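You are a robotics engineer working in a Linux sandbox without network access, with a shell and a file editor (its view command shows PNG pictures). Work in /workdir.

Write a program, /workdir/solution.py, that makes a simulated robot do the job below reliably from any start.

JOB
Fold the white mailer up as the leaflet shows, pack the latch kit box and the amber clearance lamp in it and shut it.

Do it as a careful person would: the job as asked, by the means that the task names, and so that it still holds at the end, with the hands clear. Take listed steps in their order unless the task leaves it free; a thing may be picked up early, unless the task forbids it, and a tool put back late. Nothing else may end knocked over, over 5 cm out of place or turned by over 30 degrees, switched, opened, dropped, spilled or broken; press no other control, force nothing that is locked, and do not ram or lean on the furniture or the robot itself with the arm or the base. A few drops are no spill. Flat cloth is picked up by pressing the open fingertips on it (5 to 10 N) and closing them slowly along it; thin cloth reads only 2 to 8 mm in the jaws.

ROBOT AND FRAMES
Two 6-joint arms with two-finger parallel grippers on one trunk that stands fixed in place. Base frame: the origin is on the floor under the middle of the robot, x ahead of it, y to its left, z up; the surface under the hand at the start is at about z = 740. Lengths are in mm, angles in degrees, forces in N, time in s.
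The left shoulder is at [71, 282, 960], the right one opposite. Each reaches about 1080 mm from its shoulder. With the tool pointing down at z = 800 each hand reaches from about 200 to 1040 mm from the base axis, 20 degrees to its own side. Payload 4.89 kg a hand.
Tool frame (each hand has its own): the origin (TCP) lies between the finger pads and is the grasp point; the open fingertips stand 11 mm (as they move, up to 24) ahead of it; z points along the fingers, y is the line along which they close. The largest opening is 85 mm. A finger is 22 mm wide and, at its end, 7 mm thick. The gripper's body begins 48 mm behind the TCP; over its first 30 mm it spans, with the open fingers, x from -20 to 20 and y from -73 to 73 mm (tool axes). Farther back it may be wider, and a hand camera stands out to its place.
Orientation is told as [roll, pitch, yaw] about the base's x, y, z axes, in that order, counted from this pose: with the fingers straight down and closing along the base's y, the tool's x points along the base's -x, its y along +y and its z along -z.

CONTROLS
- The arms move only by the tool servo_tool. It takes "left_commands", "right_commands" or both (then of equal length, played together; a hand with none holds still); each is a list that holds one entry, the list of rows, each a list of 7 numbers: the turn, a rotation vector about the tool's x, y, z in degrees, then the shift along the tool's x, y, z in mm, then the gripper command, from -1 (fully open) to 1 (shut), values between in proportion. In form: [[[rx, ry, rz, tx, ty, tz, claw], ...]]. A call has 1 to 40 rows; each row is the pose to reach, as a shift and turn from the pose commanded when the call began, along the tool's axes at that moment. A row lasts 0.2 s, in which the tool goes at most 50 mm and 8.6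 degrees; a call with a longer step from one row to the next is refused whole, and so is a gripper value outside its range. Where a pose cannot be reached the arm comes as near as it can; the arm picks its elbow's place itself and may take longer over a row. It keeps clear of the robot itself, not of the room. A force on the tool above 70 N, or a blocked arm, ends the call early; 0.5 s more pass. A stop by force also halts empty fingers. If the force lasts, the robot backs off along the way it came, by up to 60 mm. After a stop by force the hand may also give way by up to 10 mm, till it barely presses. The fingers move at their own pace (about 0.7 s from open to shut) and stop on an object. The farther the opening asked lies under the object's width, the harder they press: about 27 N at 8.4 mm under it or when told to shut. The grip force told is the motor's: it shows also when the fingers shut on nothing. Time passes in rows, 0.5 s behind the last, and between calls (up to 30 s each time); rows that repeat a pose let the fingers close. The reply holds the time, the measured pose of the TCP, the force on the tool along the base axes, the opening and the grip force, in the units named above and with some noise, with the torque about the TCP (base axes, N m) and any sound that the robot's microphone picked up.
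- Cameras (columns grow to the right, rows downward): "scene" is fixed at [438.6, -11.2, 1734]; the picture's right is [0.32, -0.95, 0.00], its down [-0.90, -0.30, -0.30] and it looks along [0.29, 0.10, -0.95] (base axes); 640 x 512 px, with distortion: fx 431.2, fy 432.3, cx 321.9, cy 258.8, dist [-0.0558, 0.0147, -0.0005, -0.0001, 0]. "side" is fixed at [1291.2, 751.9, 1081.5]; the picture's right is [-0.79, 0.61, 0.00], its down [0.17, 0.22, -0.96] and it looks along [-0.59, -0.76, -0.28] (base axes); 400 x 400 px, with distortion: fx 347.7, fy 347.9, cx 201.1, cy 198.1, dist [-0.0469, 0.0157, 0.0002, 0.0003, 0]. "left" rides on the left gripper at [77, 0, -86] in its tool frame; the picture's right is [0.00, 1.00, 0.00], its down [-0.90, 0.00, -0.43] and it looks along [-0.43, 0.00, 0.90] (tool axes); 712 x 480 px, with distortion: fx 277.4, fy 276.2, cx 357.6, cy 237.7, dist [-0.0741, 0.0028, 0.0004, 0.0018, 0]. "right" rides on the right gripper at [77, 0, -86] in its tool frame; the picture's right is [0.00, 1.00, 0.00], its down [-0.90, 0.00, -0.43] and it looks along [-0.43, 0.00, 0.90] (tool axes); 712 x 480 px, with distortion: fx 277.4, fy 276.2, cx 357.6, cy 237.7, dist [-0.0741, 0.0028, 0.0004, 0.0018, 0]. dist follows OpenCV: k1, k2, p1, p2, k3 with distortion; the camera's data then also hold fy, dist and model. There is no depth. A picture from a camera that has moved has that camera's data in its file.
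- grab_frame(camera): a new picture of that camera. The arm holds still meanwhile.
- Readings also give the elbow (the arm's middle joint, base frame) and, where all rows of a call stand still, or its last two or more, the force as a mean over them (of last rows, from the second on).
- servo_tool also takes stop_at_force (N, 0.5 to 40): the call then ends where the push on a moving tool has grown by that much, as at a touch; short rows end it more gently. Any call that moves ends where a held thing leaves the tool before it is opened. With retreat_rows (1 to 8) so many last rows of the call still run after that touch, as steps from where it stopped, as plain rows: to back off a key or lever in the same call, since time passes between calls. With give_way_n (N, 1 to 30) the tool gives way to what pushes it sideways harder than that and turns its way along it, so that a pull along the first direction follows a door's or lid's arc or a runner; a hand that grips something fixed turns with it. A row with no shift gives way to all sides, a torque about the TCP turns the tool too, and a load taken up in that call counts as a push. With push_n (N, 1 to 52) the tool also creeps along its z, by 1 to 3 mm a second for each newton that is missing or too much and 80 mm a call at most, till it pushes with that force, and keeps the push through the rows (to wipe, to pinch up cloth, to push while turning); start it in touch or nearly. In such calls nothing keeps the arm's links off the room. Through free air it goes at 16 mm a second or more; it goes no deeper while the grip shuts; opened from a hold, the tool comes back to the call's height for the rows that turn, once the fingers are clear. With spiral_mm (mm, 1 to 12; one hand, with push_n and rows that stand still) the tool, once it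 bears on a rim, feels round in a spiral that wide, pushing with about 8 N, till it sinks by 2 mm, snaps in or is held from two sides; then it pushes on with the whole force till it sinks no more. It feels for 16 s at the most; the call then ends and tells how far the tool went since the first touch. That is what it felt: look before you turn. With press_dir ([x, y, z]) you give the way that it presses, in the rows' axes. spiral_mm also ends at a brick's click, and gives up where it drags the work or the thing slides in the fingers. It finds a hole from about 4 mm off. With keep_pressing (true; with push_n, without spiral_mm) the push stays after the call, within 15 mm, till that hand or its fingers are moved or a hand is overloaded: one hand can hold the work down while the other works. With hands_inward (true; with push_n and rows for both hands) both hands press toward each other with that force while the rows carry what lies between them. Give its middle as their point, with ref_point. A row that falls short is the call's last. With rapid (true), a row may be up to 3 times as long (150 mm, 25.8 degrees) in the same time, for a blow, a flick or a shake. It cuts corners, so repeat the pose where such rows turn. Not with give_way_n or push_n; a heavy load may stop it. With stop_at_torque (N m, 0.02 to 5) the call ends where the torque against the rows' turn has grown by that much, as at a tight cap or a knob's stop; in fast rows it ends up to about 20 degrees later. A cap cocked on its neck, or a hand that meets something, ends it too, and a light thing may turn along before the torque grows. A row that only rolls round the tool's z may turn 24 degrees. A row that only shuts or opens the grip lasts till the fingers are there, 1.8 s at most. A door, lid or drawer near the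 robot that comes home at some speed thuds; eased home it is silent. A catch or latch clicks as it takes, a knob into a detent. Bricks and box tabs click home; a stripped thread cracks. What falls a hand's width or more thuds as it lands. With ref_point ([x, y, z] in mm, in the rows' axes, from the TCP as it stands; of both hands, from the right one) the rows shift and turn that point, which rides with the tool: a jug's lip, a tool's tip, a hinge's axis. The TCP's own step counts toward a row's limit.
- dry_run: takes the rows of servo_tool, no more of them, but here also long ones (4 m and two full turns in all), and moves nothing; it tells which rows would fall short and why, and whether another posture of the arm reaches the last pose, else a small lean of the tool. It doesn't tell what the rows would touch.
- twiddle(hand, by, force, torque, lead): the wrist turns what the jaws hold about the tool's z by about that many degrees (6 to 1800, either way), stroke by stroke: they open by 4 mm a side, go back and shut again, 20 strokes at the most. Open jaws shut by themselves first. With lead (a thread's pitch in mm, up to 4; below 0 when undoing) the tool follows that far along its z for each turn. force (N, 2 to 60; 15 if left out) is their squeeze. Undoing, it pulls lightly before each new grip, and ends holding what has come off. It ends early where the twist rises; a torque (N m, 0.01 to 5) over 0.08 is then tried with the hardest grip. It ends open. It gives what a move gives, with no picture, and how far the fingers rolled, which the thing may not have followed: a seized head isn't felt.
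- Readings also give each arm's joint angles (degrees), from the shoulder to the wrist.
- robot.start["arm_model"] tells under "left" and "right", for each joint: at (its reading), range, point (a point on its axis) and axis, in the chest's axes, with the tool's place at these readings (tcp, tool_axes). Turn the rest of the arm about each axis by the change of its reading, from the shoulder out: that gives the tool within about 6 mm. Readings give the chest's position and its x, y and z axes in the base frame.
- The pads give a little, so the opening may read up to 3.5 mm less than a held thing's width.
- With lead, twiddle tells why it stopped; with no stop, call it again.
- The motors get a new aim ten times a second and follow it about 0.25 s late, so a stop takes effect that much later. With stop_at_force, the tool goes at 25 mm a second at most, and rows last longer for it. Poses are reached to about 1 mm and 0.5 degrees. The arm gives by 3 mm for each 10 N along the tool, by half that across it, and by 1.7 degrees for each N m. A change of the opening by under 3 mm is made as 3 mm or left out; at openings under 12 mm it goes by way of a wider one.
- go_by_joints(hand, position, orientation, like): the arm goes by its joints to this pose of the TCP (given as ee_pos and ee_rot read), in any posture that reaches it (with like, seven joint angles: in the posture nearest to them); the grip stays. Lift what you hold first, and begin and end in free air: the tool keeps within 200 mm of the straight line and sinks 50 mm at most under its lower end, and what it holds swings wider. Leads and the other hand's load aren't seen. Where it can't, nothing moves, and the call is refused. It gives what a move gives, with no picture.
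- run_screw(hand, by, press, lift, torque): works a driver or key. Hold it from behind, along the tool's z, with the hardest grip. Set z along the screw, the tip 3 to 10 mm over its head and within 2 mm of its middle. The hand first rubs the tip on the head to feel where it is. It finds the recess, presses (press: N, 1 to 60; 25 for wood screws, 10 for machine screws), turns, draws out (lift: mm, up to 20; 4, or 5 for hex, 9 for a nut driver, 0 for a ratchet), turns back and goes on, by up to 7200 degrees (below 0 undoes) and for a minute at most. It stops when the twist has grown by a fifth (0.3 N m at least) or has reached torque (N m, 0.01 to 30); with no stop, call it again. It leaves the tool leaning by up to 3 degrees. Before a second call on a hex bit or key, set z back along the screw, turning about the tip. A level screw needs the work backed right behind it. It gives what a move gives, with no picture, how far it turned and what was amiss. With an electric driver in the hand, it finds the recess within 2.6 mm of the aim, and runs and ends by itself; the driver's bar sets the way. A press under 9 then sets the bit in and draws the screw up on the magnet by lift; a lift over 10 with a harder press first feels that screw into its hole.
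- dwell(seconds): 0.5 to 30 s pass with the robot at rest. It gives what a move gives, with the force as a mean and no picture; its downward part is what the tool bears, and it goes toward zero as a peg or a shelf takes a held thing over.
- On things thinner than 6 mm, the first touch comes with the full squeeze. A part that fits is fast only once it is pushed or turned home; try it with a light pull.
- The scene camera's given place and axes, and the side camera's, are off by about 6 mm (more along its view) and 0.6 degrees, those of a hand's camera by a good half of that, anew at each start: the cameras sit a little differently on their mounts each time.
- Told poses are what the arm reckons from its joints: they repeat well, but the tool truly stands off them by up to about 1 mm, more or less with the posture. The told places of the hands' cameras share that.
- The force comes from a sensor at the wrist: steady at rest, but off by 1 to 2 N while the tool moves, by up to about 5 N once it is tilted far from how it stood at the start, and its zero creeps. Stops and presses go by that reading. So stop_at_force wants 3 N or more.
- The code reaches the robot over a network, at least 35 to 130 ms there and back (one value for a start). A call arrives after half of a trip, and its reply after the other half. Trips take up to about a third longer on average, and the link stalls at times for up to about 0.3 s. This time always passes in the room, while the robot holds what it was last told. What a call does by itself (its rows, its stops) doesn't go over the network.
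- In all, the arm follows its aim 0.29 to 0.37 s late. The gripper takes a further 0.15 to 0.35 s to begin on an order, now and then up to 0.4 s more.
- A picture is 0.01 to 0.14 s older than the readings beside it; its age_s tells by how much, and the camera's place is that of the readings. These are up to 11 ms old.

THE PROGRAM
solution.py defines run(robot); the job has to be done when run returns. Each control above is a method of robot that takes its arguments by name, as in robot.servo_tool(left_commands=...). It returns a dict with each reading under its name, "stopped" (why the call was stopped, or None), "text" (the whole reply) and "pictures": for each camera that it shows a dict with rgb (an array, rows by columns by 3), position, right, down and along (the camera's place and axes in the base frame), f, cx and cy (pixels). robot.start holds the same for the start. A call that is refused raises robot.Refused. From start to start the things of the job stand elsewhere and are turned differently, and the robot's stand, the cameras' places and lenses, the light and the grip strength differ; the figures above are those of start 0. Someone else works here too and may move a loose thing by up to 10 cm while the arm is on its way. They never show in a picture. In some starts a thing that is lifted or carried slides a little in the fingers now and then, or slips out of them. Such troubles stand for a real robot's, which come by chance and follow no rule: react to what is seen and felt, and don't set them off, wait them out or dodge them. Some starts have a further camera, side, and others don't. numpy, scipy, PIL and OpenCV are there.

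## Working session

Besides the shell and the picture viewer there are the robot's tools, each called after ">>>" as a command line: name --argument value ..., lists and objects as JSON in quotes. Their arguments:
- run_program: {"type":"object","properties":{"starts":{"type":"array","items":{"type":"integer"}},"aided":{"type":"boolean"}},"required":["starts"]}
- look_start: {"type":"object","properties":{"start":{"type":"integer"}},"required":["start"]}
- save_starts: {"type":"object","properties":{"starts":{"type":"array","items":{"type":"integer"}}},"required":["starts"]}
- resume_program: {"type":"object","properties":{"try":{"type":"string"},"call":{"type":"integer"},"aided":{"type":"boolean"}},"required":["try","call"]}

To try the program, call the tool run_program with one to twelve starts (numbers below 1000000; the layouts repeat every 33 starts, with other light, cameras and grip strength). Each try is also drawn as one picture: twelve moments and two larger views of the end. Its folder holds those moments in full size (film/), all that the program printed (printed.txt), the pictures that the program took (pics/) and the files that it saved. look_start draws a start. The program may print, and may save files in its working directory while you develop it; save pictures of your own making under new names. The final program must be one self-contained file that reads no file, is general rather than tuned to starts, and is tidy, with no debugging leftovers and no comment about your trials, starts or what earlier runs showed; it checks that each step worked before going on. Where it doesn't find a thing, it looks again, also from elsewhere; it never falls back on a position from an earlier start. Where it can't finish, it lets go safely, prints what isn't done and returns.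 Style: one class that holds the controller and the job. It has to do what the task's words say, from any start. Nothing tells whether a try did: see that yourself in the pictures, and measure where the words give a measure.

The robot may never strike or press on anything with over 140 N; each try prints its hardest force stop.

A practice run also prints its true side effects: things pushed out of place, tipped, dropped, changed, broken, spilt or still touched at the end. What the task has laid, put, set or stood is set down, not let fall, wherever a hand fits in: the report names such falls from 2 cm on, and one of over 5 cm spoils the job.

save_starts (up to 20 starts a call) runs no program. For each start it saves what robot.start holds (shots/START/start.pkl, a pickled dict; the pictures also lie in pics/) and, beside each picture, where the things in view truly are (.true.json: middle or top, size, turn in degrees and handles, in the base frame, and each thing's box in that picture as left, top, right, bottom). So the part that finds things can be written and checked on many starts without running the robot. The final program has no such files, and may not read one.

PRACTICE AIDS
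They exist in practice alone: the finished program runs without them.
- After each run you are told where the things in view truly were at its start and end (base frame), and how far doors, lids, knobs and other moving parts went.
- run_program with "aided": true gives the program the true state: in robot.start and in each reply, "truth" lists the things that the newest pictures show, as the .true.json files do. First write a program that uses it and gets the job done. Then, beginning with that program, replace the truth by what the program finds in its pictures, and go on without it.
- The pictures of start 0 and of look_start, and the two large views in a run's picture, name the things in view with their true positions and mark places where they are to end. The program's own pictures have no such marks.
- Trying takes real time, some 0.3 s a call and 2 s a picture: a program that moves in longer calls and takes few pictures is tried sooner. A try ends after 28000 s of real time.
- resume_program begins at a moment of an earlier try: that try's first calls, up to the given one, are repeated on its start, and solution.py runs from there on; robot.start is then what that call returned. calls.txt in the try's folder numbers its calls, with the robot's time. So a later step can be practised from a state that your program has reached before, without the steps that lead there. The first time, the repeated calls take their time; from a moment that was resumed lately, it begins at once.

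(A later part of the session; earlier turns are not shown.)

```bash
cd /workdir; sed -n 1,420p main.py
```

```text
"""Folds the white mailer up, packs the latch kit box and the amber clearance lamp in it and shuts it.

Places are given in the mailer's frame: the origin is on the bench under the middle of its floor, x runs to its right,
y towards its lid, z up. A pose is (middle of the fingertips, tool axes, opening). Poses are written for the right
hand (side 1) and mirrored for the left (side -1). Folded card springs back, so every crease is overbent and held.
"""
import re

import cv2
import numpy as np
from scipy.spatial.transform import Rotation

X, Y, Z = np.eye(3)
HAND = {-1: 'left', 1: 'right'}
END = {-1: 'front', 1: 'back'}
HALF_CARD = 1.4
PAD = np.array([(x, y, z) for x in (-11, 11) for y, z in ((-6.5, 0), (6.5, 0), (-12.5, -6.5), (12.5, -6.5))])

# Each thing: the side that takes it, its width, the size and the heights of its coloured part, the x at which it is
# set down in the mailer and at which it ends, where it rises on its way in, and where it may wait on the bench.
KIT, LAMP = 'latch kit box', 'amber clearance lamp'
THINGS = {KIT: dict(side=-1, width=48, size=(85, 48), heights=(0, 18), slot=-18, berth=-42,
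                    gate=(-225, -20), aside=(-290, 130)),
          LAMP: dict(side=1, width=36, size=(82, 29), heights=(8, 17), slot=24, berth=24,
                     gate=(130, -150), aside=(170, -205))}


def vec(*parts):
    return np.array(parts, float)


def unit(v):
    return v / np.linalg.norm(v, axis=-1, keepdims=True)


def sin(degrees):
    return np.sin(np.radians(degrees))


def cos(degrees):
    return np.cos(np.radians(degrees))


def rot(axis, degrees):
    return Rotation.from_rotvec(axis * degrees, degrees=True).as_matrix()


def span(first, last, step):
    return np.linspace(first, last, int(np.ceil(abs(last - first) / step)) + 1)


def lean(tilt, heading=0.):
    """The direction `tilt` off upright, towards `heading` (0 right, 90 back)."""
    return vec(sin(tilt) * cos(heading), sin(tilt) * sin(heading), cos(tilt))


def aim(wrist, camera):
    """Tool axes with the wrist lying towards `wrist` and the hand's camera towards `camera`."""
    z = -unit(wrist)
    x = unit(camera - z * (camera @ z))
    return np.column_stack([x, np.cross(z, x), z])


def mirror(side, tip=None, axes=None, gap=None):
    """A pose of the right hand, carried over to the given side; what is left out stays as it is."""
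    flip = np.diag([side, 1., 1.])
    return None if tip is None else flip @ tip, None if axes is None else flip @ axes @ np.diag([1., side, 1.]), gap


def ahead(gap):
    """How far the fingertips stand ahead of the TCP at this opening."""
    return np.sqrt(57.5 ** 2 - (gap / 2 - 5.5) ** 2) - 33.2


def sag(axes, gap=0.):
    """How far the lowest corner of the pads lies under the middle of the fingertips."""
    return -np.min((PAD + np.sign(PAD) * (0, gap / 2, 0)) @ axes[2])


def hinged(pivot, out, angle, radius):
    """The point at `radius` on a panel that lay flat towards `out` and is raised by `angle`, and its outer normal."""
    return pivot + radius * (cos(angle) * out + sin(angle) * Z), sin(angle) * out - cos(angle) * Z


def against(point, normal, axes):
    """The pose in which the shut fingers touch the face of a panel whose middle plane holds `point`."""
    return point + normal * (HALF_CARD + np.max(-PAD @ axes.T @ normal)), axes


def draw_panels():
    """The blank's panels, parents first: parent, a point of the crease, the crease's axis, outline."""
    def whole(half):
        return half + [(-x, y) for x, y in half[::-1]]

    def tall(half):
        return half + [(x, -y) for x, y in half[::-1]]

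    panels = {
        'floor': (None, 0 * X, X, whole([(93.4, -54), (93.4, 54)])),
        'front wall': ('floor', -54 * Y, -X, whole([(4, -107.8), (8, -110.7), (10.5, -117.5), (90, -117.5), (90, -54)])),
        'back wall': ('floor', 54 * Y, X, whole([(90, 54), (90, 117)])),
        'lid': ('back wall', 117 * Y, X, whole([(82, 117), (82, 221.5)])),
        'tuck flap': ('lid', 221.5 * Y, X, whole([(78, 221.5), (78, 258), (75, 269), (67, 277), (56, 280)]))}
    ear = [(90, 58), (140.5, 58), (140.7, 100), (116.5, 113.5), (90, 115.6)]
    for side, hand in HAND.items():
        for name, parent, outline in (
                ('front ear', 'front wall', [(x, -y) for x, y in ear]),
                ('back ear', 'back wall', ear),
                ('outer wall', 'floor', tall([(93.4, 56), (156.3, 56)])),
                ('wall top', f'{hand} outer wall', tall([(156.3, 52), (163.2, 52)])),
                ('inner wall', f'{hand} wall top',
                 tall([(163.2, 52), (225, 48.5), (225, 39), (227.9, 39), (227.9, 18), (225, 18)])),
                ('wing', 'lid', [(82, 119.5), (100, 124.5), (117.3, 138), (137, 164.3), (137, 197), (82, 216.5)])):
            panels[f'{hand} {name}'] = parent, side * outline[0][0] * X, -side * Y, [(side * x, y) for x, y in outline]
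    return panels


PANELS = draw_panels()
NAMES = list(PANELS)
LOCKED = {'outer wall': 89.6, 'wall top': 92.7, 'inner wall': 86.7, 'front ear': 89.5, 'back ear': 89.5}
FOOT = vec(93.4, -20, HALF_CARD)
READY = vec(190, -60, 150), aim(lean(15), -Y), 0.
PEEK = vec(190, 0, 180), aim(lean(45), Z), 0.
ALOFT = vec(200, 40, 190), aim(lean(60), Z), 0.
UPRIGHT = rot(X, 5) @ aim(Z, -Y)
PACKING = aim(lean(20, -90), -Y)

# In the base frame: the middle of the bench, and where the hands are out of the scene camera's way or overlook the bench.
BENCH = vec(770, 100, 0)
CLEAR = {-1: vec(450, 480, 1000), 1: vec(400, -380, 1000)}
LOOKOUTS = {-1: vec(800, 400, 1040), 1: vec(540, -170, 1040)}

# Ways to keep the mailer still: the spot that is pressed, tool axes, opening, force, its slant, and the way in.
HOLDS = {'back wall': (vec(40, 88, 2.8), aim(lean(35), Z), 0, 25, 0, vec(0, 0, 60)),
         'floor': (vec(45, -16, 2.8), aim(lean(45), Z), 0, 35, 0, vec(0, -30, 45)),
         'side flap': (vec(185, 0, 2.8), aim(lean(28), Z), 66, 30, 0, vec(0, -25, 45)),
         'astride': (vec(90, -18, 2.8), UPRIGHT, 70, 30, 0, vec(0, 0, 90)),
         'inside': (vec(15, -16, 2.8), UPRIGHT, 0, 30, 0, vec(0, 0, 100)),
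         'ridge': (vec(97, -14, 61), aim(lean(25), X), 50, 25, 13, vec(30, -10, 35))}


class MailerJob:
    def __init__(self, robot):
        self.robot, self.last = robot, robot.start
        self.origin, self.yaw = vec(700, 0, 740), -90.
        self.wanted = {side: self.measured(side) for side in HAND}
        self.sent = dict(self.wanted)
        self.gap = {side: min(85., self.opening(side)) for side in HAND}
        self.folds = dict.fromkeys(PANELS, 0.)
        self.locked = set()
        self.mounts = {camera: np.zeros(6) for camera in ('left', 'right', 'scene')}
        self.holding = self.carrying = self.goal = None
        self.calibrated = self.troubled = False
        self.fetched = set()
        self.clicks = 0
        self.chart_blank()

    # ---------------------------------------------------------------- moving and feeling

    @property
    def axes(self):
        return rot(Z, self.yaw)

    def local(self, point):
        return (point - self.origin) @ self.axes

    def measured(self, side):
        """The TCP and the tool axes in the base frame."""
        turn = Rotation.from_euler('xyz', self.last[HAND[side] + '_ee_rot'], degrees=True).as_matrix()
        return vec(*self.last[HAND[side] + '_ee_pos']), turn @ np.diag([-1., 1., -1.])

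    def opening(self, side):
        return self.last[HAND[side] + '_finger_gap']

    def force(self, side):
        return vec(*self.last[HAND[side] + '_force']) @ self.axes

    def pose(self, side, measured=False):
        tcp, axes = self.measured(side) if measured else self.wanted[side]
        return self.local(tcp + axes[:, 2] * ahead(self.gap[side])), self.axes.T @ axes, self.gap[side]

    def to_base(self, tip, axes, gap):
        axes = self.axes @ axes
        return self.origin + self.axes @ tip - axes[:, 2] * ahead(gap), axes, gap

    def row(self, side, tcp, axes, gap):
        start, start_axes = self.sent[side]
        turn = Rotation.from_matrix(start_axes.T @ axes).as_rotvec(degrees=True)
        return [*turn.tolist(), *((tcp - start) @ start_axes).tolist(), float(np.clip(1 - gap / 42.5, -1, 1))]

    def divide(self, paths, step):
        """Cuts equally long lists of poses, one for each side, into rows that the arms can follow."""
        now = {side: self.pose(side) for side in paths}
        rows = []
        for targets in zip(*paths.values()):
            legs, count = {}, 1
            for side, target in zip(paths, targets):
                old = now[side]
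                new = now[side] = [a if b is None else b for a, b in zip(old, (*target, None, None))]
                swing = Rotation.from_matrix(old[1].T @ new[1]).as_rotvec(degrees=True)
                way, angle = np.linalg.norm(new[0] - old[0]), np.linalg.norm(swing)
                count = max(count, way / step, (way + angle / 2) / 42, angle / 7)
                legs[side] = old, new[0] - old[0], swing, new[2] - old[2]
            count = int(np.ceil(count - 1e-6))
            rows += [{side: self.to_base(tip + k * shift, axes @ rot(swing, k), gap + k * change)
                      for side, ((tip, axes, gap), shift, swing, change) in legs.items()}
                     for k in np.arange(1, count + 1) / count]
        return rows

    def play(self, paths, step=40., hold=0, **options):
        """Runs the hands through their poses. A stop takes the push off an idle hand, which is then put on again."""
        rows = self.divide(paths, step)
        rows += rows[-1:] * hold
        while rows:
            idle = {side: (*self.wanted[side], self.gap[side]) for side in HAND
                    if self.wanted[side] is not self.sent[side]}
            part = [{**idle, **row} for row in rows[:40]]
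            self.last = self.robot.servo_tool(**options, **{
                HAND[side] + '_commands': [[self.row(side, *row[side]) for row in part]] for side in part[0]})
            self.clicks += len(re.findall('click', ' '.join(re.findall('heard:.*', self.last['text']))))
            stop = self.last['stopped']
            self._reply()
            if not stop:
                for side, (tcp, axes, self.gap[side]) in part[-1].items():
                    self.wanted[side] = self.sent[side] = tcp, axes
                if 'reach' in self.last['text']:
                    raise RuntimeError('a pose is out of reach')
                rows = rows[40:]
                continue
            self.sent = {side: self.measured(side) for side in HAND}
            number = re.search(r'row (\d+)', stop)
            part = part[:int(number[1])] if number else part
            for side in paths:
                self.wanted[side], self.gap[side] = self.sent[side], part[-1][side][2]
            if 'as was asked' in stop:
                return
            if self.carrying or 'left the tool' not in stop:
                raise RuntimeError(stop)
            off = [sum(np.linalg.norm(row[side][0] - self.sent[side][0])
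                       + 200 * np.linalg.norm(row[side][1] - self.sent[side][1]) for side in paths) for row in part]
            nearest = len(off) - 1 - int(np.argmin(off[::-1]))
            rows = rows[nearest:nearest + 1] * 3 + rows[nearest + 1:]

    def move(self, side, *poses, **options):
        self.play({side: poses}, **options)

    def work(self, side, *poses, **options):
        """Like move, for poses that are written for the right hand."""
        self.move(side, *[mirror(side, *pose) for pose in poses], **options)

    def both(self, *poses, **options):
        self.play({side: [mirror(side, *pose) for pose in poses] for side in HAND}, **options)

    def shift(self, side, by, **options):
        self.move(side, (self.pose(side)[0] + by,), **options)

    def grip(self, side, gap):
        self.move(side, (None, None, gap), hold=4)

    def feel_to(self, side, tip, newtons=8., slack=4.):
        """Goes slowly to `tip` and stops at a touch, which may come at most `slack` early."""
        self.move(side, (tip,), step=5, stop_at_force=newtons)
        if np.linalg.norm(self.pose(side)[0] - tip) > slack:
            raise RuntimeError(f'something is in the way of the {HAND[side]} hand')

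    def press(self, side, newtons, way=-Z, first=3., feel=2., limit=18.):
        """Leans on what lies just ahead with about this force, and tells whether the force was reached."""
        self.shift(side, 0 * way, hold=2)
        zero, push, depth, gone = self.force(side), 0., first, 0.
        while push < 0.85 * newtons and gone < limit:
            self.shift(side, way * depth, step=1.5, hold=2)
            push, gone = (zero - self.force(side)) @ way, gone + depth
            depth = feel if push < 3 else np.clip((newtons - push) / 4.5, 0.7, 5.)
        return push > 0.7 * newtons

    def reaches(self, side, *poses):
        reply = self.robot.dry_run(**{HAND[side] + '_commands': [[self.row(side, *self.to_base(*p)) for p in poses]]})
        return 'fall short' not in reply['text']

    def withdraw(self, side, *way):
        """Takes a hand along `way` and back to its waiting pose, from where its camera sees the mailer."""
        self.work(side, *way, READY[:1], READY, hold=2)
        self.wanted[side] = self.sent[side] = self.measured(side)

    def stand(self, spots):
        self.play({side: [(self.local(spot), aim(Z, -X @ self.axes), 0)] for side, spot in spots.items()}, hold=2)

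    def hold(self, side, how):
        """Has one hand keep the mailer still and the other wait, and finds the mailer again."""
        if self.holding == (side, how):
            return
        self.release()
        spot, axes, gap, newtons, slant, way_in = HOLDS[how]
        tip = spot + Z * sag(axes, gap)
        self.work(side, (None, axes, gap), (tip + way_in,), hold=2)
        self.locate()
        self.work(side, (tip + way_in,), (tip + Z * min(way_in[2], 30),))
        self.holding = side, how
        self.work(side, (tip + Z,), step=8)
        if not self.press(side, newtons, -lean(side * slant)):
            raise RuntimeError(f'the {HAND[side]} hand finds nothing to hold down')
        self._log('held')
        self.locate()

    def release(self):
        if self.holding:
            (side, _), self.holding = self.holding, None
            x, y, z = self.pose(side)[0]
            self.withdraw(side, (vec(x * side, y, max(z + 30, 95)),))

    def put_back(self):
        """Sets what is still between the fingers down on the bench beside the mailer."""
        thing = self.carrying
        if thing:
            side, gate = THINGS[thing]['side'], THINGS[thing]['gate']
            x, y, z = self.pose(side)[0]
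            if self.opening(side) > self.gap[side] + 5:
                if z > 40 or max(abs(x), abs(y)) < 60:
                    self.move(side, (vec(x, y, max(z, 95)),), (vec(*gate, 95),), (vec(*gate, 40),), step=20)
                self.set_down(thing, self.pose(side)[0] * (1, 1, 0) + 7 * Z, 22)

    def back_off(self, side):
        """Lets go and takes a hand up and away from the mailer, wherever it is."""
        self.carrying = None
        tip, axes, _ = self.pose(side)
        if tip[2] < 240:
            self.grip(side, min(85, self.opening(side) + 12))
            x, y, z = tip - 40 * axes[:, 2]
            out = side * max(side * x, 200) if any(self.folds.values()) else x
            self.move(side, *[(vec(*way),) for way in ((x, y, z), (x, y, max(z, 110)), (out, y, max(z, 110)), (out, y, 250))])

    def restore(self):
        """Finds the mailer anew and slides it back if it has left its place."""
        self.survey()
        way, turn = self.displacement()
        if np.linalg.norm(way) > 30 or abs(turn) > 8:
            self.slide()
        self.both(READY)

    def leave(self):
        """Leaves the work safely: the working hand first, then the one that holds the mailer."""
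        first = -self.holding[0] if self.holding else 1
        self.holding = None
        for step in ((self.put_back,), (self.back_off, first), (self.back_off, -first), (self.stand, CLEAR)):
            self.safely(*step)

    # ---------------------------------------------------------------- seeing

    def chart_blank(self):
        """Draws the flat blank's map of panel numbers, and sets points along the outlines of the panels."""
        self.chart = np.full((1000, 1000), -1., 'f4')
        marks = []
        for number, (*_, outline) in enumerate(PANELS.values()):
            corners = vec(*outline)
            cv2.fillPoly(self.chart, [np.int32(corners * 2 + (500, 300))], number)
            sense = np.sign(cv2.contourArea(corners.astype('f4'), True))
            for a, b in zip(corners, np.roll(corners, -1, 0)):
                length, (dx, dy) = np.linalg.norm(b - a), unit(b - a) * sense
                for k in span(0, 1, 4 / length)[1:-1]:
                    marks.append((number, *(a + k * (b - a)), 0, dy, -dx, 0))
        marks = vec(*marks)
        self.mark_panel, self.mark_at, self.mark_out = marks[:, 0].astype(int), marks[:, 1:4], marks[:, 4:]
        self.mark_cut = self.panel_at(self.mark_at + 1.2 * self.mark_out) < 0
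        self.swings = np.eye(len(PANELS), dtype=bool)
        for number, (parent, *_) in enumerate(PANELS.values()):
            if parent:
                self.swings[number] |= self.swings[NAMES.index(parent)]

    def panel_at(self, flat):
        column, row = np.clip(flat[:, :2] * 2 + (500, 300), 0, 999).astype(int).T
        return self.chart[row, column]

    @staticmethod
    def fold_up(folds):
        """Each panel's turn and shift, from the flat blank to the mailer with these crease angles."""
        placed = {None: (np.eye(3), HALF_CARD * Z)}
        for name, (parent, pivot, axis, _) in PANELS.items():
            (turn, shift), own = placed[parent], rot(axis, folds[name])
            placed[name] = turn @ own, shift + turn @ (pivot - own @ pivot)
        return [np.array(part) for part in zip(*[placed[name] for name in PANELS])]

    def look(self, camera):
        """A new picture with its maps: how white each pixel is against the brown bench, how bright, how like a thing."""
        view = dict(self.robot.grab_frame(camera=camera)['pictures'][camera], camera=camera)
        red, _, blue = cv2.split(cv2.GaussianBlur(view['rgb'].astype('f4'), (0, 0), 0.7) + 1)
        tint, lit = blue / red, red > 0.5 * np.percentile(red, 80)
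        neutral = np.percentile(tint[lit], 92)
        bench = lit & (tint < 0.8 * neutral) & (tint > 0.45 * neutral)
        brown, level = (np.median(part[bench]) if bench.any() else 1. for part in (tint, red))
        view.update({'white': (blue - brown * red) / level, 'bright': red / level, 'tint': tint / brown,
                     KIT: np.float32((tint > 2.4 * brown) & (blue > 0.25 * level)),
                     LAMP: np.float32((tint < 0.55 * brown) & (red > 0.5 * level)
                                      | (red - blue > 1.55 * (1 - brown) * level) & (tint < brown))})
        return view

    def eye(self, view):
        """The camera's place and its axes (as rows) in the mailer's frame, with its mount's error taken out."""
        mount = self.mounts[view['camera']]
        axes = vec(view['right'], view['down'], view['along'])
        return self.local(view['position'] + mount[:3] @ axes), rot(mount[3:], -1) @ axes @ self.axes

    def read(self, view, points, *maps):
        """The maps' values where these points show; not a number outside the picture."""
        eye, axes = self.eye(view)
        x, y, depth = np.moveaxis((points - eye) @ axes.T, -1, 0)
        depth = np.maximum(depth, 1.)
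        x, y = x / depth, y / depth
        (k1, k2, p1, p2, k3), r2 = view.get('dist', [0] * 5), x * x + y * y
        radial = 1 + r2 * (k1 + r2 * (k2 + r2 * k3))
        u = view['cx'] + view['f'] * (x * radial + 2 * p1 * x * y + p2 * (r2 + 2 * x * x))
        v = view['cy'] + view.get('fy', view['f']) * (y * radial + 2 * p2 * x * y + p1 * (r2 + 2 * y * y))
        u, v = (np.where(r2 < 3, part, -9).astype('f4') for part in (u, v))
        return [cv2.remap(view[name], u, v, cv2.INTER_LINEAR, borderValue=np.nan) for name in maps]

    def first_hit(self, eye, points, turns, shifts):
        """The panel that the ray from the eye through each point meets first, or -1."""
        nearest, which = np.full(len(points), np.inf), np.full(len(points), -1)
        for number, (turn, shift) in enumerate(zip(turns, shifts)):
            start, rays = (eye - shift) @ turn, (points - eye) @ turn
            reach = (np.sign(start[2]) * HALF_CARD - start[2]) / (rays[:, 2] + 1e-9)
```

```bash
cd /workdir; sed -n 420,830p main.py
```

```text
            reach = (np.sign(start[2]) * HALF_CARD - start[2]) / (rays[:, 2] + 1e-9)
            hit = (self.panel_at(start + reach[:, None] * rays) == number) & (reach > 0) & (reach < nearest)
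            nearest[hit], which[hit] = reach[hit], number
        return which

    def match(self, view, folds, reach, chosen=slice(None)):
        """Seeks the white faces' rims where they should show: against the bench, or along a cut edge of the card.

        Gives for each point with a rim within `reach`: its panel, place, direction across the rim, millimetres per
        pixel and the rim's offset. Then, at how many points bench shows instead of card, and card instead of bench.
        """
        eye, axes = self.eye(view)
        turns, shifts = self.fold_up(folds)
        panel, cut = self.mark_panel[chosen], self.mark_cut[chosen]
        points = np.einsum('nij,nj->ni', turns[panel], self.mark_at[chosen]) + shifts[panel]
        out = np.einsum('nij,nj->ni', turns[panel], self.mark_out[chosen])
        face = turns[panel][:, :, 2]
        face = face * np.sign(np.sum(face * (eye - points), 1))[:, None]
        points = points + HALF_CARD * face
        across = unit(np.cross(points - eye, np.cross(face, out)) + 1e-9)
        across *= np.sign(np.sum(across * out, 1))[:, None]
        depth = np.maximum((points - eye) @ axes[2], 1.)
        pixel = depth ** 1.5 / np.linalg.norm(points - eye, axis=1) ** 0.5 / view['f']
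        inner, outer, beyond = (self.first_hit(eye, points + across * way[:, None], turns, shifts)
                                for way in (-2.5 * pixel, 2.5 * pixel, 2.5 * pixel + 2.5))
        cut_shows = cut & (-2 * HALF_CARD * np.sum(face * across, 1) > 2 * pixel)
        free = (outer < 0) & (beyond < 0)
        shows = (inner == panel) & (depth > 40) & (free | cut_shows)
        panel, points, across, pixel, free = (part[shows] for part in (panel, points, across, pixel, free))
        if not len(panel):
            return (panel, points, across, pixel, pixel), 0, 0
        ways = pixel[:, None] * np.arange(-25, 26)
        white, bright = self.read(view, points[:, None] + across[:, None] * ways[..., None], 'white', 'bright')
        inside, outside = (white[:, :-4] + white[:, 1:-3]) / 2, (white[:, 3:-1] + white[:, 4:]) / 2
        before, drop, after = ((inside - outside)[:, k:k + 45] for k in range(3))
        rim = (drop >= before) & (drop > after) & (inside[:, 1:-1] > 0.1) & (bright[:, 5:-1] > 0.3)
        rim &= drop > np.where(free, 0.4, 0.2)[:, None] * inside[:, 1:-1]
        ways = ways[:, 3:-3] + pixel[:, None] * (after - before) / np.maximum(4 * drop - 2 * (before + after), 1e-6)
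        ways = np.where(rim & (np.abs(ways) < np.maximum(reach, 1.2 * pixel)[:, None]), ways, np.inf)
        offset = ways[np.arange(len(ways)), np.abs(ways).argmin(1)]
        bare = (np.abs(white[:, 19:23]) < 0.05).all(1) & (bright[:, 21] > 0.5)
        covered = free & (white[:, 23:31] > 0.15).all(1)
        found = np.isfinite(offset)
        return [part[found] for part in (panel, points, across, pixel, offset)], (bare & ~found).sum(), covered.sum()

    def fit(self, views, reaches=(10, 6, 3, 2, 2), without=None, calibrate=False):
        """Fits the mailer's place and loose creases, and on request the cameras' mounts, to the pictures.

        What swings with the crease `without` is left out. If the mailer does not sit well, nothing is changed.
        """
        before = self.origin, self.yaw, self.folds
        loose = self.swings @ [angle != 0 for angle in self.folds.values()] & [name not in self.locked for name in NAMES]
        chosen = ~self.swings[self.mark_panel, NAMES.index(without)] if without else slice(None)
        mounts = np.repeat((3.5, 0.4, 3.5, 0.4, 8, 0.7), 3) * (1 if calibrate else 1e-4)
        spread = np.r_[30, 30, 10, np.where(loose, 3., 0.3)[1:], mounts]
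        total = np.zeros(len(spread))
        for reach in reaches:
            normal, pull, hits, misses = np.diag(spread ** -2), -total / spread ** 2, 0, 0
            for view in views:
                (panel, points, across, pixel, offset), bare, _ = self.match(view, self.folds, reach, chosen)
                hits, misses = hits + len(panel), misses + bare
                slopes = self.slopes(view, panel, points, across)
                weight = 0.3 / (0.5 + (0.5 * pixel) ** 2) / (1 + (offset / np.maximum(reach / 3, pixel / 2)) ** 2)
                normal += slopes.T @ (slopes * weight[:, None])
                pull += slopes.T @ (offset * weight)
            change = np.linalg.solve(normal, pull)
            total += change
            self.origin, self.yaw = self.origin + self.axes[:, :2] @ change[:2], self.yaw + change[2]
            self.folds = {name: self.folds[name] + more for name, more in zip(NAMES, np.r_[0, change[3:]])}
            for mount, more in zip(self.mounts.values(), change[-18:].reshape(3, 6) * calibrate):
                mount += more
        doubt = np.sqrt(np.diag(np.linalg.inv(normal))[:3])
        self.folds = {name: (self.folds if free else before[2])[name] for name, free in zip(NAMES, loose)}
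        self._fitted(self.folds, hits, misses, doubt, total)
        if hits > 40 and misses < 0.25 * hits and (doubt < (1, 1, 0.6)).all():
            return True
        self.origin, self.yaw, self.folds = before
        return False

    def slopes(self, view, panel, points, across):
        """How far rim points move across their rim with the mailer's place, each crease and each camera's mount."""
        (eye, axes), (turns, shifts) = self.eye(view), self.fold_up(self.folds)
        columns = [across[:, :2], np.radians(np.cross(points, across)[:, 2])]
        for number, (_, pivot, axis, _) in list(enumerate(PANELS.values()))[1:]:
            moment = np.cross(points - turns[number] @ pivot - shifts[number], across) @ turns[number] @ axis
            columns.append(np.radians(moment) * self.swings[panel, number])
        mount = -np.c_[across @ axes.T, np.radians(np.cross(points - eye, across) @ axes.T)]
        return np.column_stack(columns + [mount * (camera == view['camera']) for camera in self.mounts])

    def bench_plane(self, centre, half, cell, height=0.):
        """A square of points at one height, as rows along y and columns along x."""
        x, y = np.meshgrid(*[np.arange(-half, half + 1, cell) + middle for middle in centre[:2]])
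        return np.dstack([x, y, np.full_like(x, height)])

    def search(self, view, cell=4.):
        """Looks for the mailer's outline all over the bench in front of the robot."""
        plane = self.bench_plane(self.local(BENCH), 600, cell)
        white, bright = self.read(view, plane, 'white', 'bright')
        signs = np.float32(white > 0.12) - np.float32((np.abs(white) < 0.06) & (bright > 0.4))
        eye, (turns, shifts) = self.eye(view)[0], self.fold_up(self.folds)
        corners = [np.c_[outline, np.zeros(len(outline))] @ turn.T + shift
                   for (*_, outline), turn, shift in zip(PANELS.values(), turns, shifts)]
        best = -np.inf,
        for yaw in np.arange(-180, 180, 3.):
            shadow = np.zeros((161, 161), 'f4')
            for points in corners:
                points = eye + (points @ rot(Z, yaw).T - eye) * eye[2] / (eye[2] - points[:, 2:])
                cv2.fillPoly(shadow, [np.int32(np.round(points[:, :2] / cell + 80))], 1)
            ring = cv2.dilate(shadow, np.ones((9, 9))) - shadow
            scores = cv2.matchTemplate(signs, shadow / shadow.sum() - ring / ring.sum(), cv2.TM_CCORR)
            _, score, _, (column, row) = cv2.minMaxLoc(scores)
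            if score > best[0]:
                best = score, yaw, plane[row + 80, column + 80]
        self._note('search', best)
        if best[0] > 1:
            self.origin, self.yaw = self.origin + self.axes @ best[2], self.yaw + best[1]
        return best[0] > 1

    def survey(self):
        """Finds the mailer anew, wherever it is, from above with the arms out of the way."""
        self.stand(CLEAR)
        for _ in range(3):
            view = self.look('scene')
            if self.search(view):
                self.fit([view])
                return view
        raise RuntimeError('the mailer is not to be seen')

    def locate(self, without=None):
        """Brings the mailer's place up to date, and gives the pictures that were used."""
        views = [self.look(camera) for camera in self.mounts]
        if self.fit(views, without=without) or self.fit(views, (20, 14, 10, 6, 3, 2), without):
            return views
        raise RuntimeError('the mailer is not where it was')

    def check(self, name, expected, least, most, otherwise=()):
        """Tells whether the pictures show a crease at rest between these angles; in doubt it looks from elsewhere.

        `otherwise` holds the angles that other creases take if this one falls short.
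        """
        self.folds[name] = expected
        views, angles = self.locate(name), span(0, most, 2.5)
        shapes = [{**self.folds, **dict(otherwise if angle < least else ()), name: angle} for angle in angles]
        for side in (*[side for side in HAND if not self.holding or side != self.holding[0]], None):
            scores = [sum(len(rims[0]) - (bare + covered) / 2
                          for rims, bare, covered in (self.match(view, shape, 2.) for view in views))
                      for shape in shapes]
            scores = np.convolve(np.pad(scores, 1, 'edge'), (0.25, 0.5, 0.25), 'valid')
            lead = scores[angles >= least].max() - scores[angles < least].max()
            self._scanned(name, angles, scores, lead)
            if lead > 5 or not side:
                break
            self.work(side, PEEK, hold=3)
            views.append(self.look(HAND[side]))
            self.withdraw(side)
        self.folds = shapes[scores.argmax()]
        self.fit(views)
        return lead > 0

    def spot(self, view, thing, centre, half, cell, bottom=0.):
        """The middle and the long direction of a thing whose underside is at `bottom`, or None.

        Its coloured part is an upright prism, so its footprint is what shows in colour at both of its heights,
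        once print and glints are bridged. A thing on the bench has bench round it.
        """
        def square(size):
            return np.ones((2 * int(size / 2 / cell) + 1,) * 2)

        planes = [self.bench_plane(centre, half, cell, bottom + height) for height in THINGS[thing]['heights']]
        masks = [np.uint8(self.read(view, plane, thing)[0] > 0.5) for plane in planes]
        ring = vec(*[(62 * cos(angle), 62 * sin(angle), 0) for angle in range(0, 360, 10)])
        for glint in (6, 32):
            mask = np.minimum(*[cv2.morphologyEx(mask, cv2.MORPH_CLOSE, square(glint)) for mask in masks])
            best = 16, None
            for contour in cv2.findContours(cv2.morphologyEx(mask, cv2.MORPH_OPEN, square(6)),
                                            cv2.RETR_EXTERNAL, cv2.CHAIN_APPROX_SIMPLE)[0]:
                middle, size, angle = cv2.minAreaRect(contour)
                middle, angle = vec(*(planes[0][0, 0, :2] + vec(*middle) * cell), 0), angle + 90 * (size[1] > size[0])
                misfit = np.abs((np.sort(size)[::-1] + 1) * cell - THINGS[thing]['size']).sum()
                self._note('blob', thing, (np.sort(size)[::-1] + 1) * cell) if misfit < 40 else 0
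                if misfit < best[0] and cv2.contourArea(contour) > 0.6 * np.prod(size):
                    if bottom or np.mean(np.abs(self.read(view, middle + ring[None], 'tint')[0] - 1) < 0.25) > 0.35:
                        best = misfit, (middle, vec(cos(angle), sin(angle), 0))
            if best[1]:
                return best[1]

    def find(self, thing):
        """Looks for a thing on the bench: as the arms stand, then with them out of the way, then from close by."""
        for spots in (None, CLEAR, LOOKOUTS):
            if spots:
                self.stand(spots)
            sightings = (self.spot(self.look(camera), thing, self.local(BENCH), 560, 2.)
                         for camera in ('scene', 'left', 'right'))
            seen = next(filter(None, sightings), None)
            if spots is LOOKOUTS:
                self.stand(CLEAR)
            if seen:
                return seen
        raise RuntimeError(f'the {thing} is not to be seen')

    # ---------------------------------------------------------------- laying the blank ready

    def choose_place(self):
        """Picks a place for the folding: in good reach of both hands, with free bench all round."""
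        view, cell, yaw = self.survey(), 4., -105.
        plane = self.bench_plane(self.local(BENCH), 680, cell)
        tint, bright = self.read(view, plane, 'tint', 'bright')
        free = np.uint8((np.abs(tint - 1) < 0.2) & (bright > 0.4))
        loose = np.uint8(self.panel_at(plane.reshape(-1, 3)).reshape(free.shape) >= 0)
        for thing in THINGS:
            seen = self.spot(view, thing, self.local(BENCH), 560, 2.)
            loose |= np.linalg.norm(plane - seen[0], axis=2) < 50 if seen else False
        free = cv2.morphologyEx(free | cv2.dilate(loose, np.ones((7, 7))), cv2.MORPH_CLOSE, np.ones((5, 5)))
        room = cv2.distanceTransform(free, cv2.DIST_L2, 5) * cell
        needs = vec((-240, 0, 35), (-228, -50, 15), (-50, -145, 35), (-140, -100, 20), (240, 0, 60), (78, 275, 55),
                    (175, 190, 90), (*THINGS[LAMP]['aside'], 60))
        places = self.bench_plane(vec(640, 20), 80, 5., self.origin[2]).reshape(-1, 3)
        spots = self.local(places[:, None] + needs * (1, 1, 0) @ rot(Z, yaw).T)
        column, row = np.moveaxis(np.round((spots - plane[0, 0])[..., :2] / cell).astype(int), -1, 0)
        lack = np.maximum(needs[:, 2] - room[row, column], 0)
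        cost = (lack ** 2).sum(1) + 0.03 * ((places[:, :2] - (650, 0)) ** 2).sum(1)
        self.goal = places[cost.argmin()], yaw
        self._note('goal', self.goal, lack[cost.argmin()])
        return True

    def clear_lamp(self):
        """Lays the lamp beside the chosen place, unless it lies there already."""
        place, yaw = self.goal
        aside = self.local(place + rot(Z, yaw) @ vec(*THINGS[LAMP]['aside'], 0)) * (1, 1, 0)
        if np.linalg.norm(self.find(LAMP)[0] - aside) > 30:
            self.pick(LAMP, self.find(LAMP))
            self.lay_down(LAMP, aside)
            self.stand(CLEAR)
        return np.linalg.norm(self.find(LAMP)[0] - aside) < 30

    def displacement(self):
        """The shift and the turn that would take the mailer to the chosen place."""
        place, yaw = self.goal
        return self.local(place) * (1, 1, 0), (yaw - self.yaw + 180) % 360 - 180

    def slide(self):
        """Slides the mailer to the chosen place under a fingertip of each hand. On the flat blank they feel its height."""
        for passes in range(7):
            self.survey()
            way, turn = self.displacement()
            self._note('drag', way, turn)
            if passes and np.linalg.norm(way) < 12 and abs(turn) < 3:
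                return True
            turn, near, flat = np.clip(1.15 * turn, -55, 55), -X @ self.axes, not any(self.folds.values())
            right = rot(Z, -turn / 2) @ (-Y @ self.axes)
            axes, tips = {side: aim(Z + 0.2 * side * right + 0.15 * near, near) for side in HAND}, {}
            for side, hand in HAND.items():
                spot = vec(90 * side, -10, 63) if f'{hand} outer wall' in self.locked else vec(180 * side, 0, 0)
                tips[side] = (40 * Y + 130 * side * right if flat else spot) + Z * (HALF_CARD + sag(axes[side]))
            self.play({side: [(tips[side] + 110 * Z, axes[side], 0), (tips[side] + 25 * Z,)] for side in HAND})
            self.play({side: [(tips[side] + 5 * Z,)] for side in HAND}, step=8)
            if not all([self.press(side, 10) for side in HAND]):
                raise RuntimeError('the fingers do not reach the mailer')
            if flat:
                self.origin = self.origin + Z * np.mean([self.pose(side, True)[0][2] - tips[side][2] for side in HAND])
            self._log('pressed')
            tips = {side: self.pose(side)[0] for side in HAND}
            self.play({side: [(1.1 * way * k + rot(Z, turn * k ** 1.5) @ tips[side],) for k in span(0, 1, 0.04)]
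                       for side in HAND}, hold=2)
            self._log('dragged')
            self.play({side: [(self.pose(side)[0] + 100 * Z,)] for side in HAND})
        return False

    def calibrate(self):
        """Finds out how the cameras sit on their mounts, from several views of the flat blank."""
        views = [self.survey()]
        for pose in ((vec(130, 0, 220), aim(lean(25, 60), -Y), 85), (vec(125, 30, 140), aim(lean(8), X), 85), READY):
            self.both(pose, hold=3)
            views += [self.look(hand) for hand in HAND.values()]
        self.mounts = {camera: np.zeros(6) for camera in self.mounts}
        self.search(views[1])
        self.calibrated = self.fit(views, (34, 24, 16, 10, 6, 3, 2, 2), calibrate=True)
        self.goal = self.origin, self.yaw
        return self.calibrated

    # ---------------------------------------------------------------- folding

    def break_crease(self, side, edge, out, radius, camera, arc, newtons):
        """Leans a fingertip on a panel's free edge and takes the edge up with it, round the crease, through `arc`."""
        rest, angle = max(arc[0], 0), arc[1]
        raised = radius * sin(rest)
        start = vec(*edge, 0) + out * (12 + min(raised, 6) - radius * (1 - cos(rest)))
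        self.move(side, (start + 60 * Z, aim(Z, camera), 0), (start + 25 * Z,))
        self.move(side, (start + max(2, raised - 14) * Z,), step=8, hold=2)
        zero, bench = self.force(side), 0.
        if raised < 12:
            self.press(side, 3, first=2.5, feel=1.)
            bench = self.pose(side, True)[0][2]
            self.move(side, (start + Z * (bench - 0.3),))
        if bench > 1.8 or not self.press(side, newtons, -out, first=5., feel=1.5):
            raise RuntimeError('the finger does not find the edge of the card')
        self._note('edge', self.pose(side, True)[0] @ out - 6.5 - vec(*edge, 0) @ out, bench, rest)
        self.shift(side, 1.5 * Z - 0.5 * out, hold=2)
        self._log('edge')
        lack = np.clip(newtons - (self.force(side) - zero) @ out, 0, 6)
        pivot = self.pose(side)[0] - 1.5 * Z - out * lack / 3 - hinged(0, out, rest, radius)[0]
        angles = np.r_[np.degrees(vec(2, 4, 7) / radius), span(np.degrees(11 / radius), angle - rest, 400 / radius)]
        self.move(side, *[(hinged(pivot - 0.03 * a * out, out, rest + a, radius)[0],) for a in angles], hold=2)
        self._log('arc')

    def overbend(self, side, path, back):
        """Pushes a panel along `path`, lets the crease set, and follows the panel back over the last `back` poses."""
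        self.work(side, *path, hold=2)
        self._log('over', 1)
        self.last = self.robot.dwell(seconds=8)
        self.work(side, *path[:-back - 1:-1])

    @staticmethod
    def back_wall_pose(angle, inward=0.):
        """Behind the right wing, or `inward` on the way from there to the back wall, which is raised by `angle`."""
        radius = np.interp(inward, (0.4, 1), (np.interp(angle, (50, 110), (128, 108)), 48))
        pivot = vec(np.interp(inward, (0, 0.5), (108, 50)), 54, HALF_CARD)
        return against(*hinged(pivot, Y, angle, radius), aim(lean(np.interp(inward, (0, 0.6), (60, 10))), Z))

    def raise_back_wall(self):
        """Tips the floor up against the held back wall and lays it down again, so a finger fits under the lid."""
        rest = self.folds['back wall']
        if rest < 13:
            self.hold(1, 'back wall')
            self._now('back 1', 'base front back rfe lfe rout lout rtop ltop rin lin')
            self.break_crease(-1, (-35, -117.5), -Y, 171, -X, (rest, 56), 10)
            self.shift(-1, 0 * Z, hold=10)
            self.move(-1, (self.pose(-1)[0] + vec(0, -25, -8),), (vec(-35, -105, 100),), (vec(-35, -135, 70),),
                      (vec(0, -130, 130),), (vec(0, -38, 75), aim(lean(48, -90), -X)))
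            self.move(1, (self.pose(1)[0] + 20 * Z,), (vec(100, 88, 68),))
            self.move(-1, *[(vec(0, 57 - 101 * cos(a), 7.7 + 101 * sin(a)),) for a in span(30, 1, 5)])
            self.holding = -1, 'tipped floor'
            self.press(-1, 25)
            self.withdraw(1, (vec(175, 88, 110),))
            if not self.check('back wall', 20, 13, 60):
                return False
        else:
            self.hold(-1, 'floor')
        self._now('back 2', 'back lid rwing lwing rbe lbe flap')
        (x, y, _), axes = self.back_wall_pose(20)
        self.move(1, (vec(175, 100, 100), axes), (vec(175, y, 60),), (vec(175, y, 16),), (vec(x, y, 16),))
        path = [self.back_wall_pose(angle) for angle in span(20, 130, 6)]
        path += [self.back_wall_pose(130 + 8 * k, k) for k in span(0.1, 1, 0.1)]
        path += [self.back_wall_pose(angle, 1) for angle in span(142, 166, 4)]
        self.overbend(1, path, len(path) - 9)
        self.withdraw(1, (self.pose(1)[0] + 70 * X,))
        self.folds.update({'lid': -5, 'left back ear': -23, 'right back ear': -23})
        return self.check('back wall', 88, 75, 100)

    def break_front_wall(self):
        self.hold(-1, 'floor')
        self._now('front 1', 'front')
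        self.move(1, (vec(150, -130, 100), aim(Z, X)))
        self.break_crease(1, (-23, -117.5), -Y, 63, X, (self.folds['front wall'], 56), 12)
        tip = self.pose(1)[0] - 45 * Y
        self.withdraw(1, (tip,), (vec(100, tip[1], 110),))
        return self.check('front wall', 26, 19, 60)

    @staticmethod
    def front_wall_pose(angle):
        point, normal = hinged(vec(-50, -54, HALF_CARD), -Y, angle, np.interp(angle, (60, 125, 160), (46, 52, 44)))
        tip, axes = against(point, normal, aim(lean(np.interp(angle, (80, 137), (50, 10)), -90), X))
        return vec(*tip[:2], max(tip[2], 7.)), axes

    def raise_front_wall(self):
        self.hold(-1, 'side flap')
        self._now('front 2', 'front lfe rfe')
        path = [self.front_wall_pose(angle) for angle in span(15, 160, 8)]
        self.move(1, (vec(100, -145, 90), path[0][1]), (vec(-50, -145, 30),))
        self.move(1, (vec(-50, -140, 7),), step=10)
        self.overbend(1, path, 13)
        self.withdraw(1, (vec(-50, -110, 100),))
        self.folds.update({'left front ear': -18, 'right front ear': -18})
        return self.check('front wall', 88, 75, 100)

    @staticmethod
    def ear_pose(end, angle):
        """Outside an ear of the upright front (-1) or back (1) wall. It is pushed low down, lest the wall give."""
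        if end > 0:
            forward, outward = np.interp(angle, (20, 45, 110), (-8, 0, 32)), np.interp(angle, (20, 60, 125), (50, 54, 20))
        else:
            forward, outward = np.interp(angle, (40, 90), (15, 7)), 18
        height, radius = np.interp(angle, (45, 90), (13, 26)), np.interp(angle, (45, 90), (41, 36))
        point = vec(90, 54 * end, height) + radius * (cos(angle) * X - sin(angle) * end * Y)
        return against(point, sin(angle) * X + cos(angle) * end * Y, rot(X, forward) @ aim(lean(outward), -Y))

    def fold_ear(self, side, end):
        self.hold(-side, 'side flap' if side > 0 else 'astride')
        self._now('ear', 'lr'[side > 0] + 'fb'[end > 0] + 'e')
        path = [self.ear_pose(end, angle) for angle in span(-30, 155, 10)]
        tip, axes = path[0]
        if end > 0:
            self.work(side, (vec(200, tip[1] + 20, 100), axes), (tip + vec(60, 20, 10),), (tip + 20 * Y,))
        else:
            self.work(side, (tip + vec(0, -20, 80), axes), (tip + vec(0, -20, 20),), (tip - 20 * Y,))
        self.overbend(side, path, 10)
        self.withdraw(side, (path[10][0] + (vec(25, 0, 10) if end > 0 else vec(10, 0, 70)),))
        return self.check(f'{HAND[side]} {END[end]} ear', 87, 72, 100)

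    def square_wall(self, end):
        """Folding the ears leaves a wall leaning out; the left hand stands it up again."""
        self.hold(1, 'astride')
        self._now('nudge', END[end])
        axes = rot(X, -15 * end) @ aim(lean(55 if end > 0 else 18), -Y)
        path = [against(*hinged(vec(68, 54 * end, HALF_CARD), end * Y, angle, 42), axes) for angle in span(62, 96, 8)]
        tip = path[0][0]
        way = [(vec(200, tip[1], 100), axes), (vec(160, tip[1], 50),)] if end > 0 else [(tip + 60 * Z, axes)]
        self.work(-1, *way, *path, hold=3)
        self.withdraw(-1, *path[::-1], *way[::-1])
        return self.check(f'{END[end]} wall', 89, 82, 95)
```

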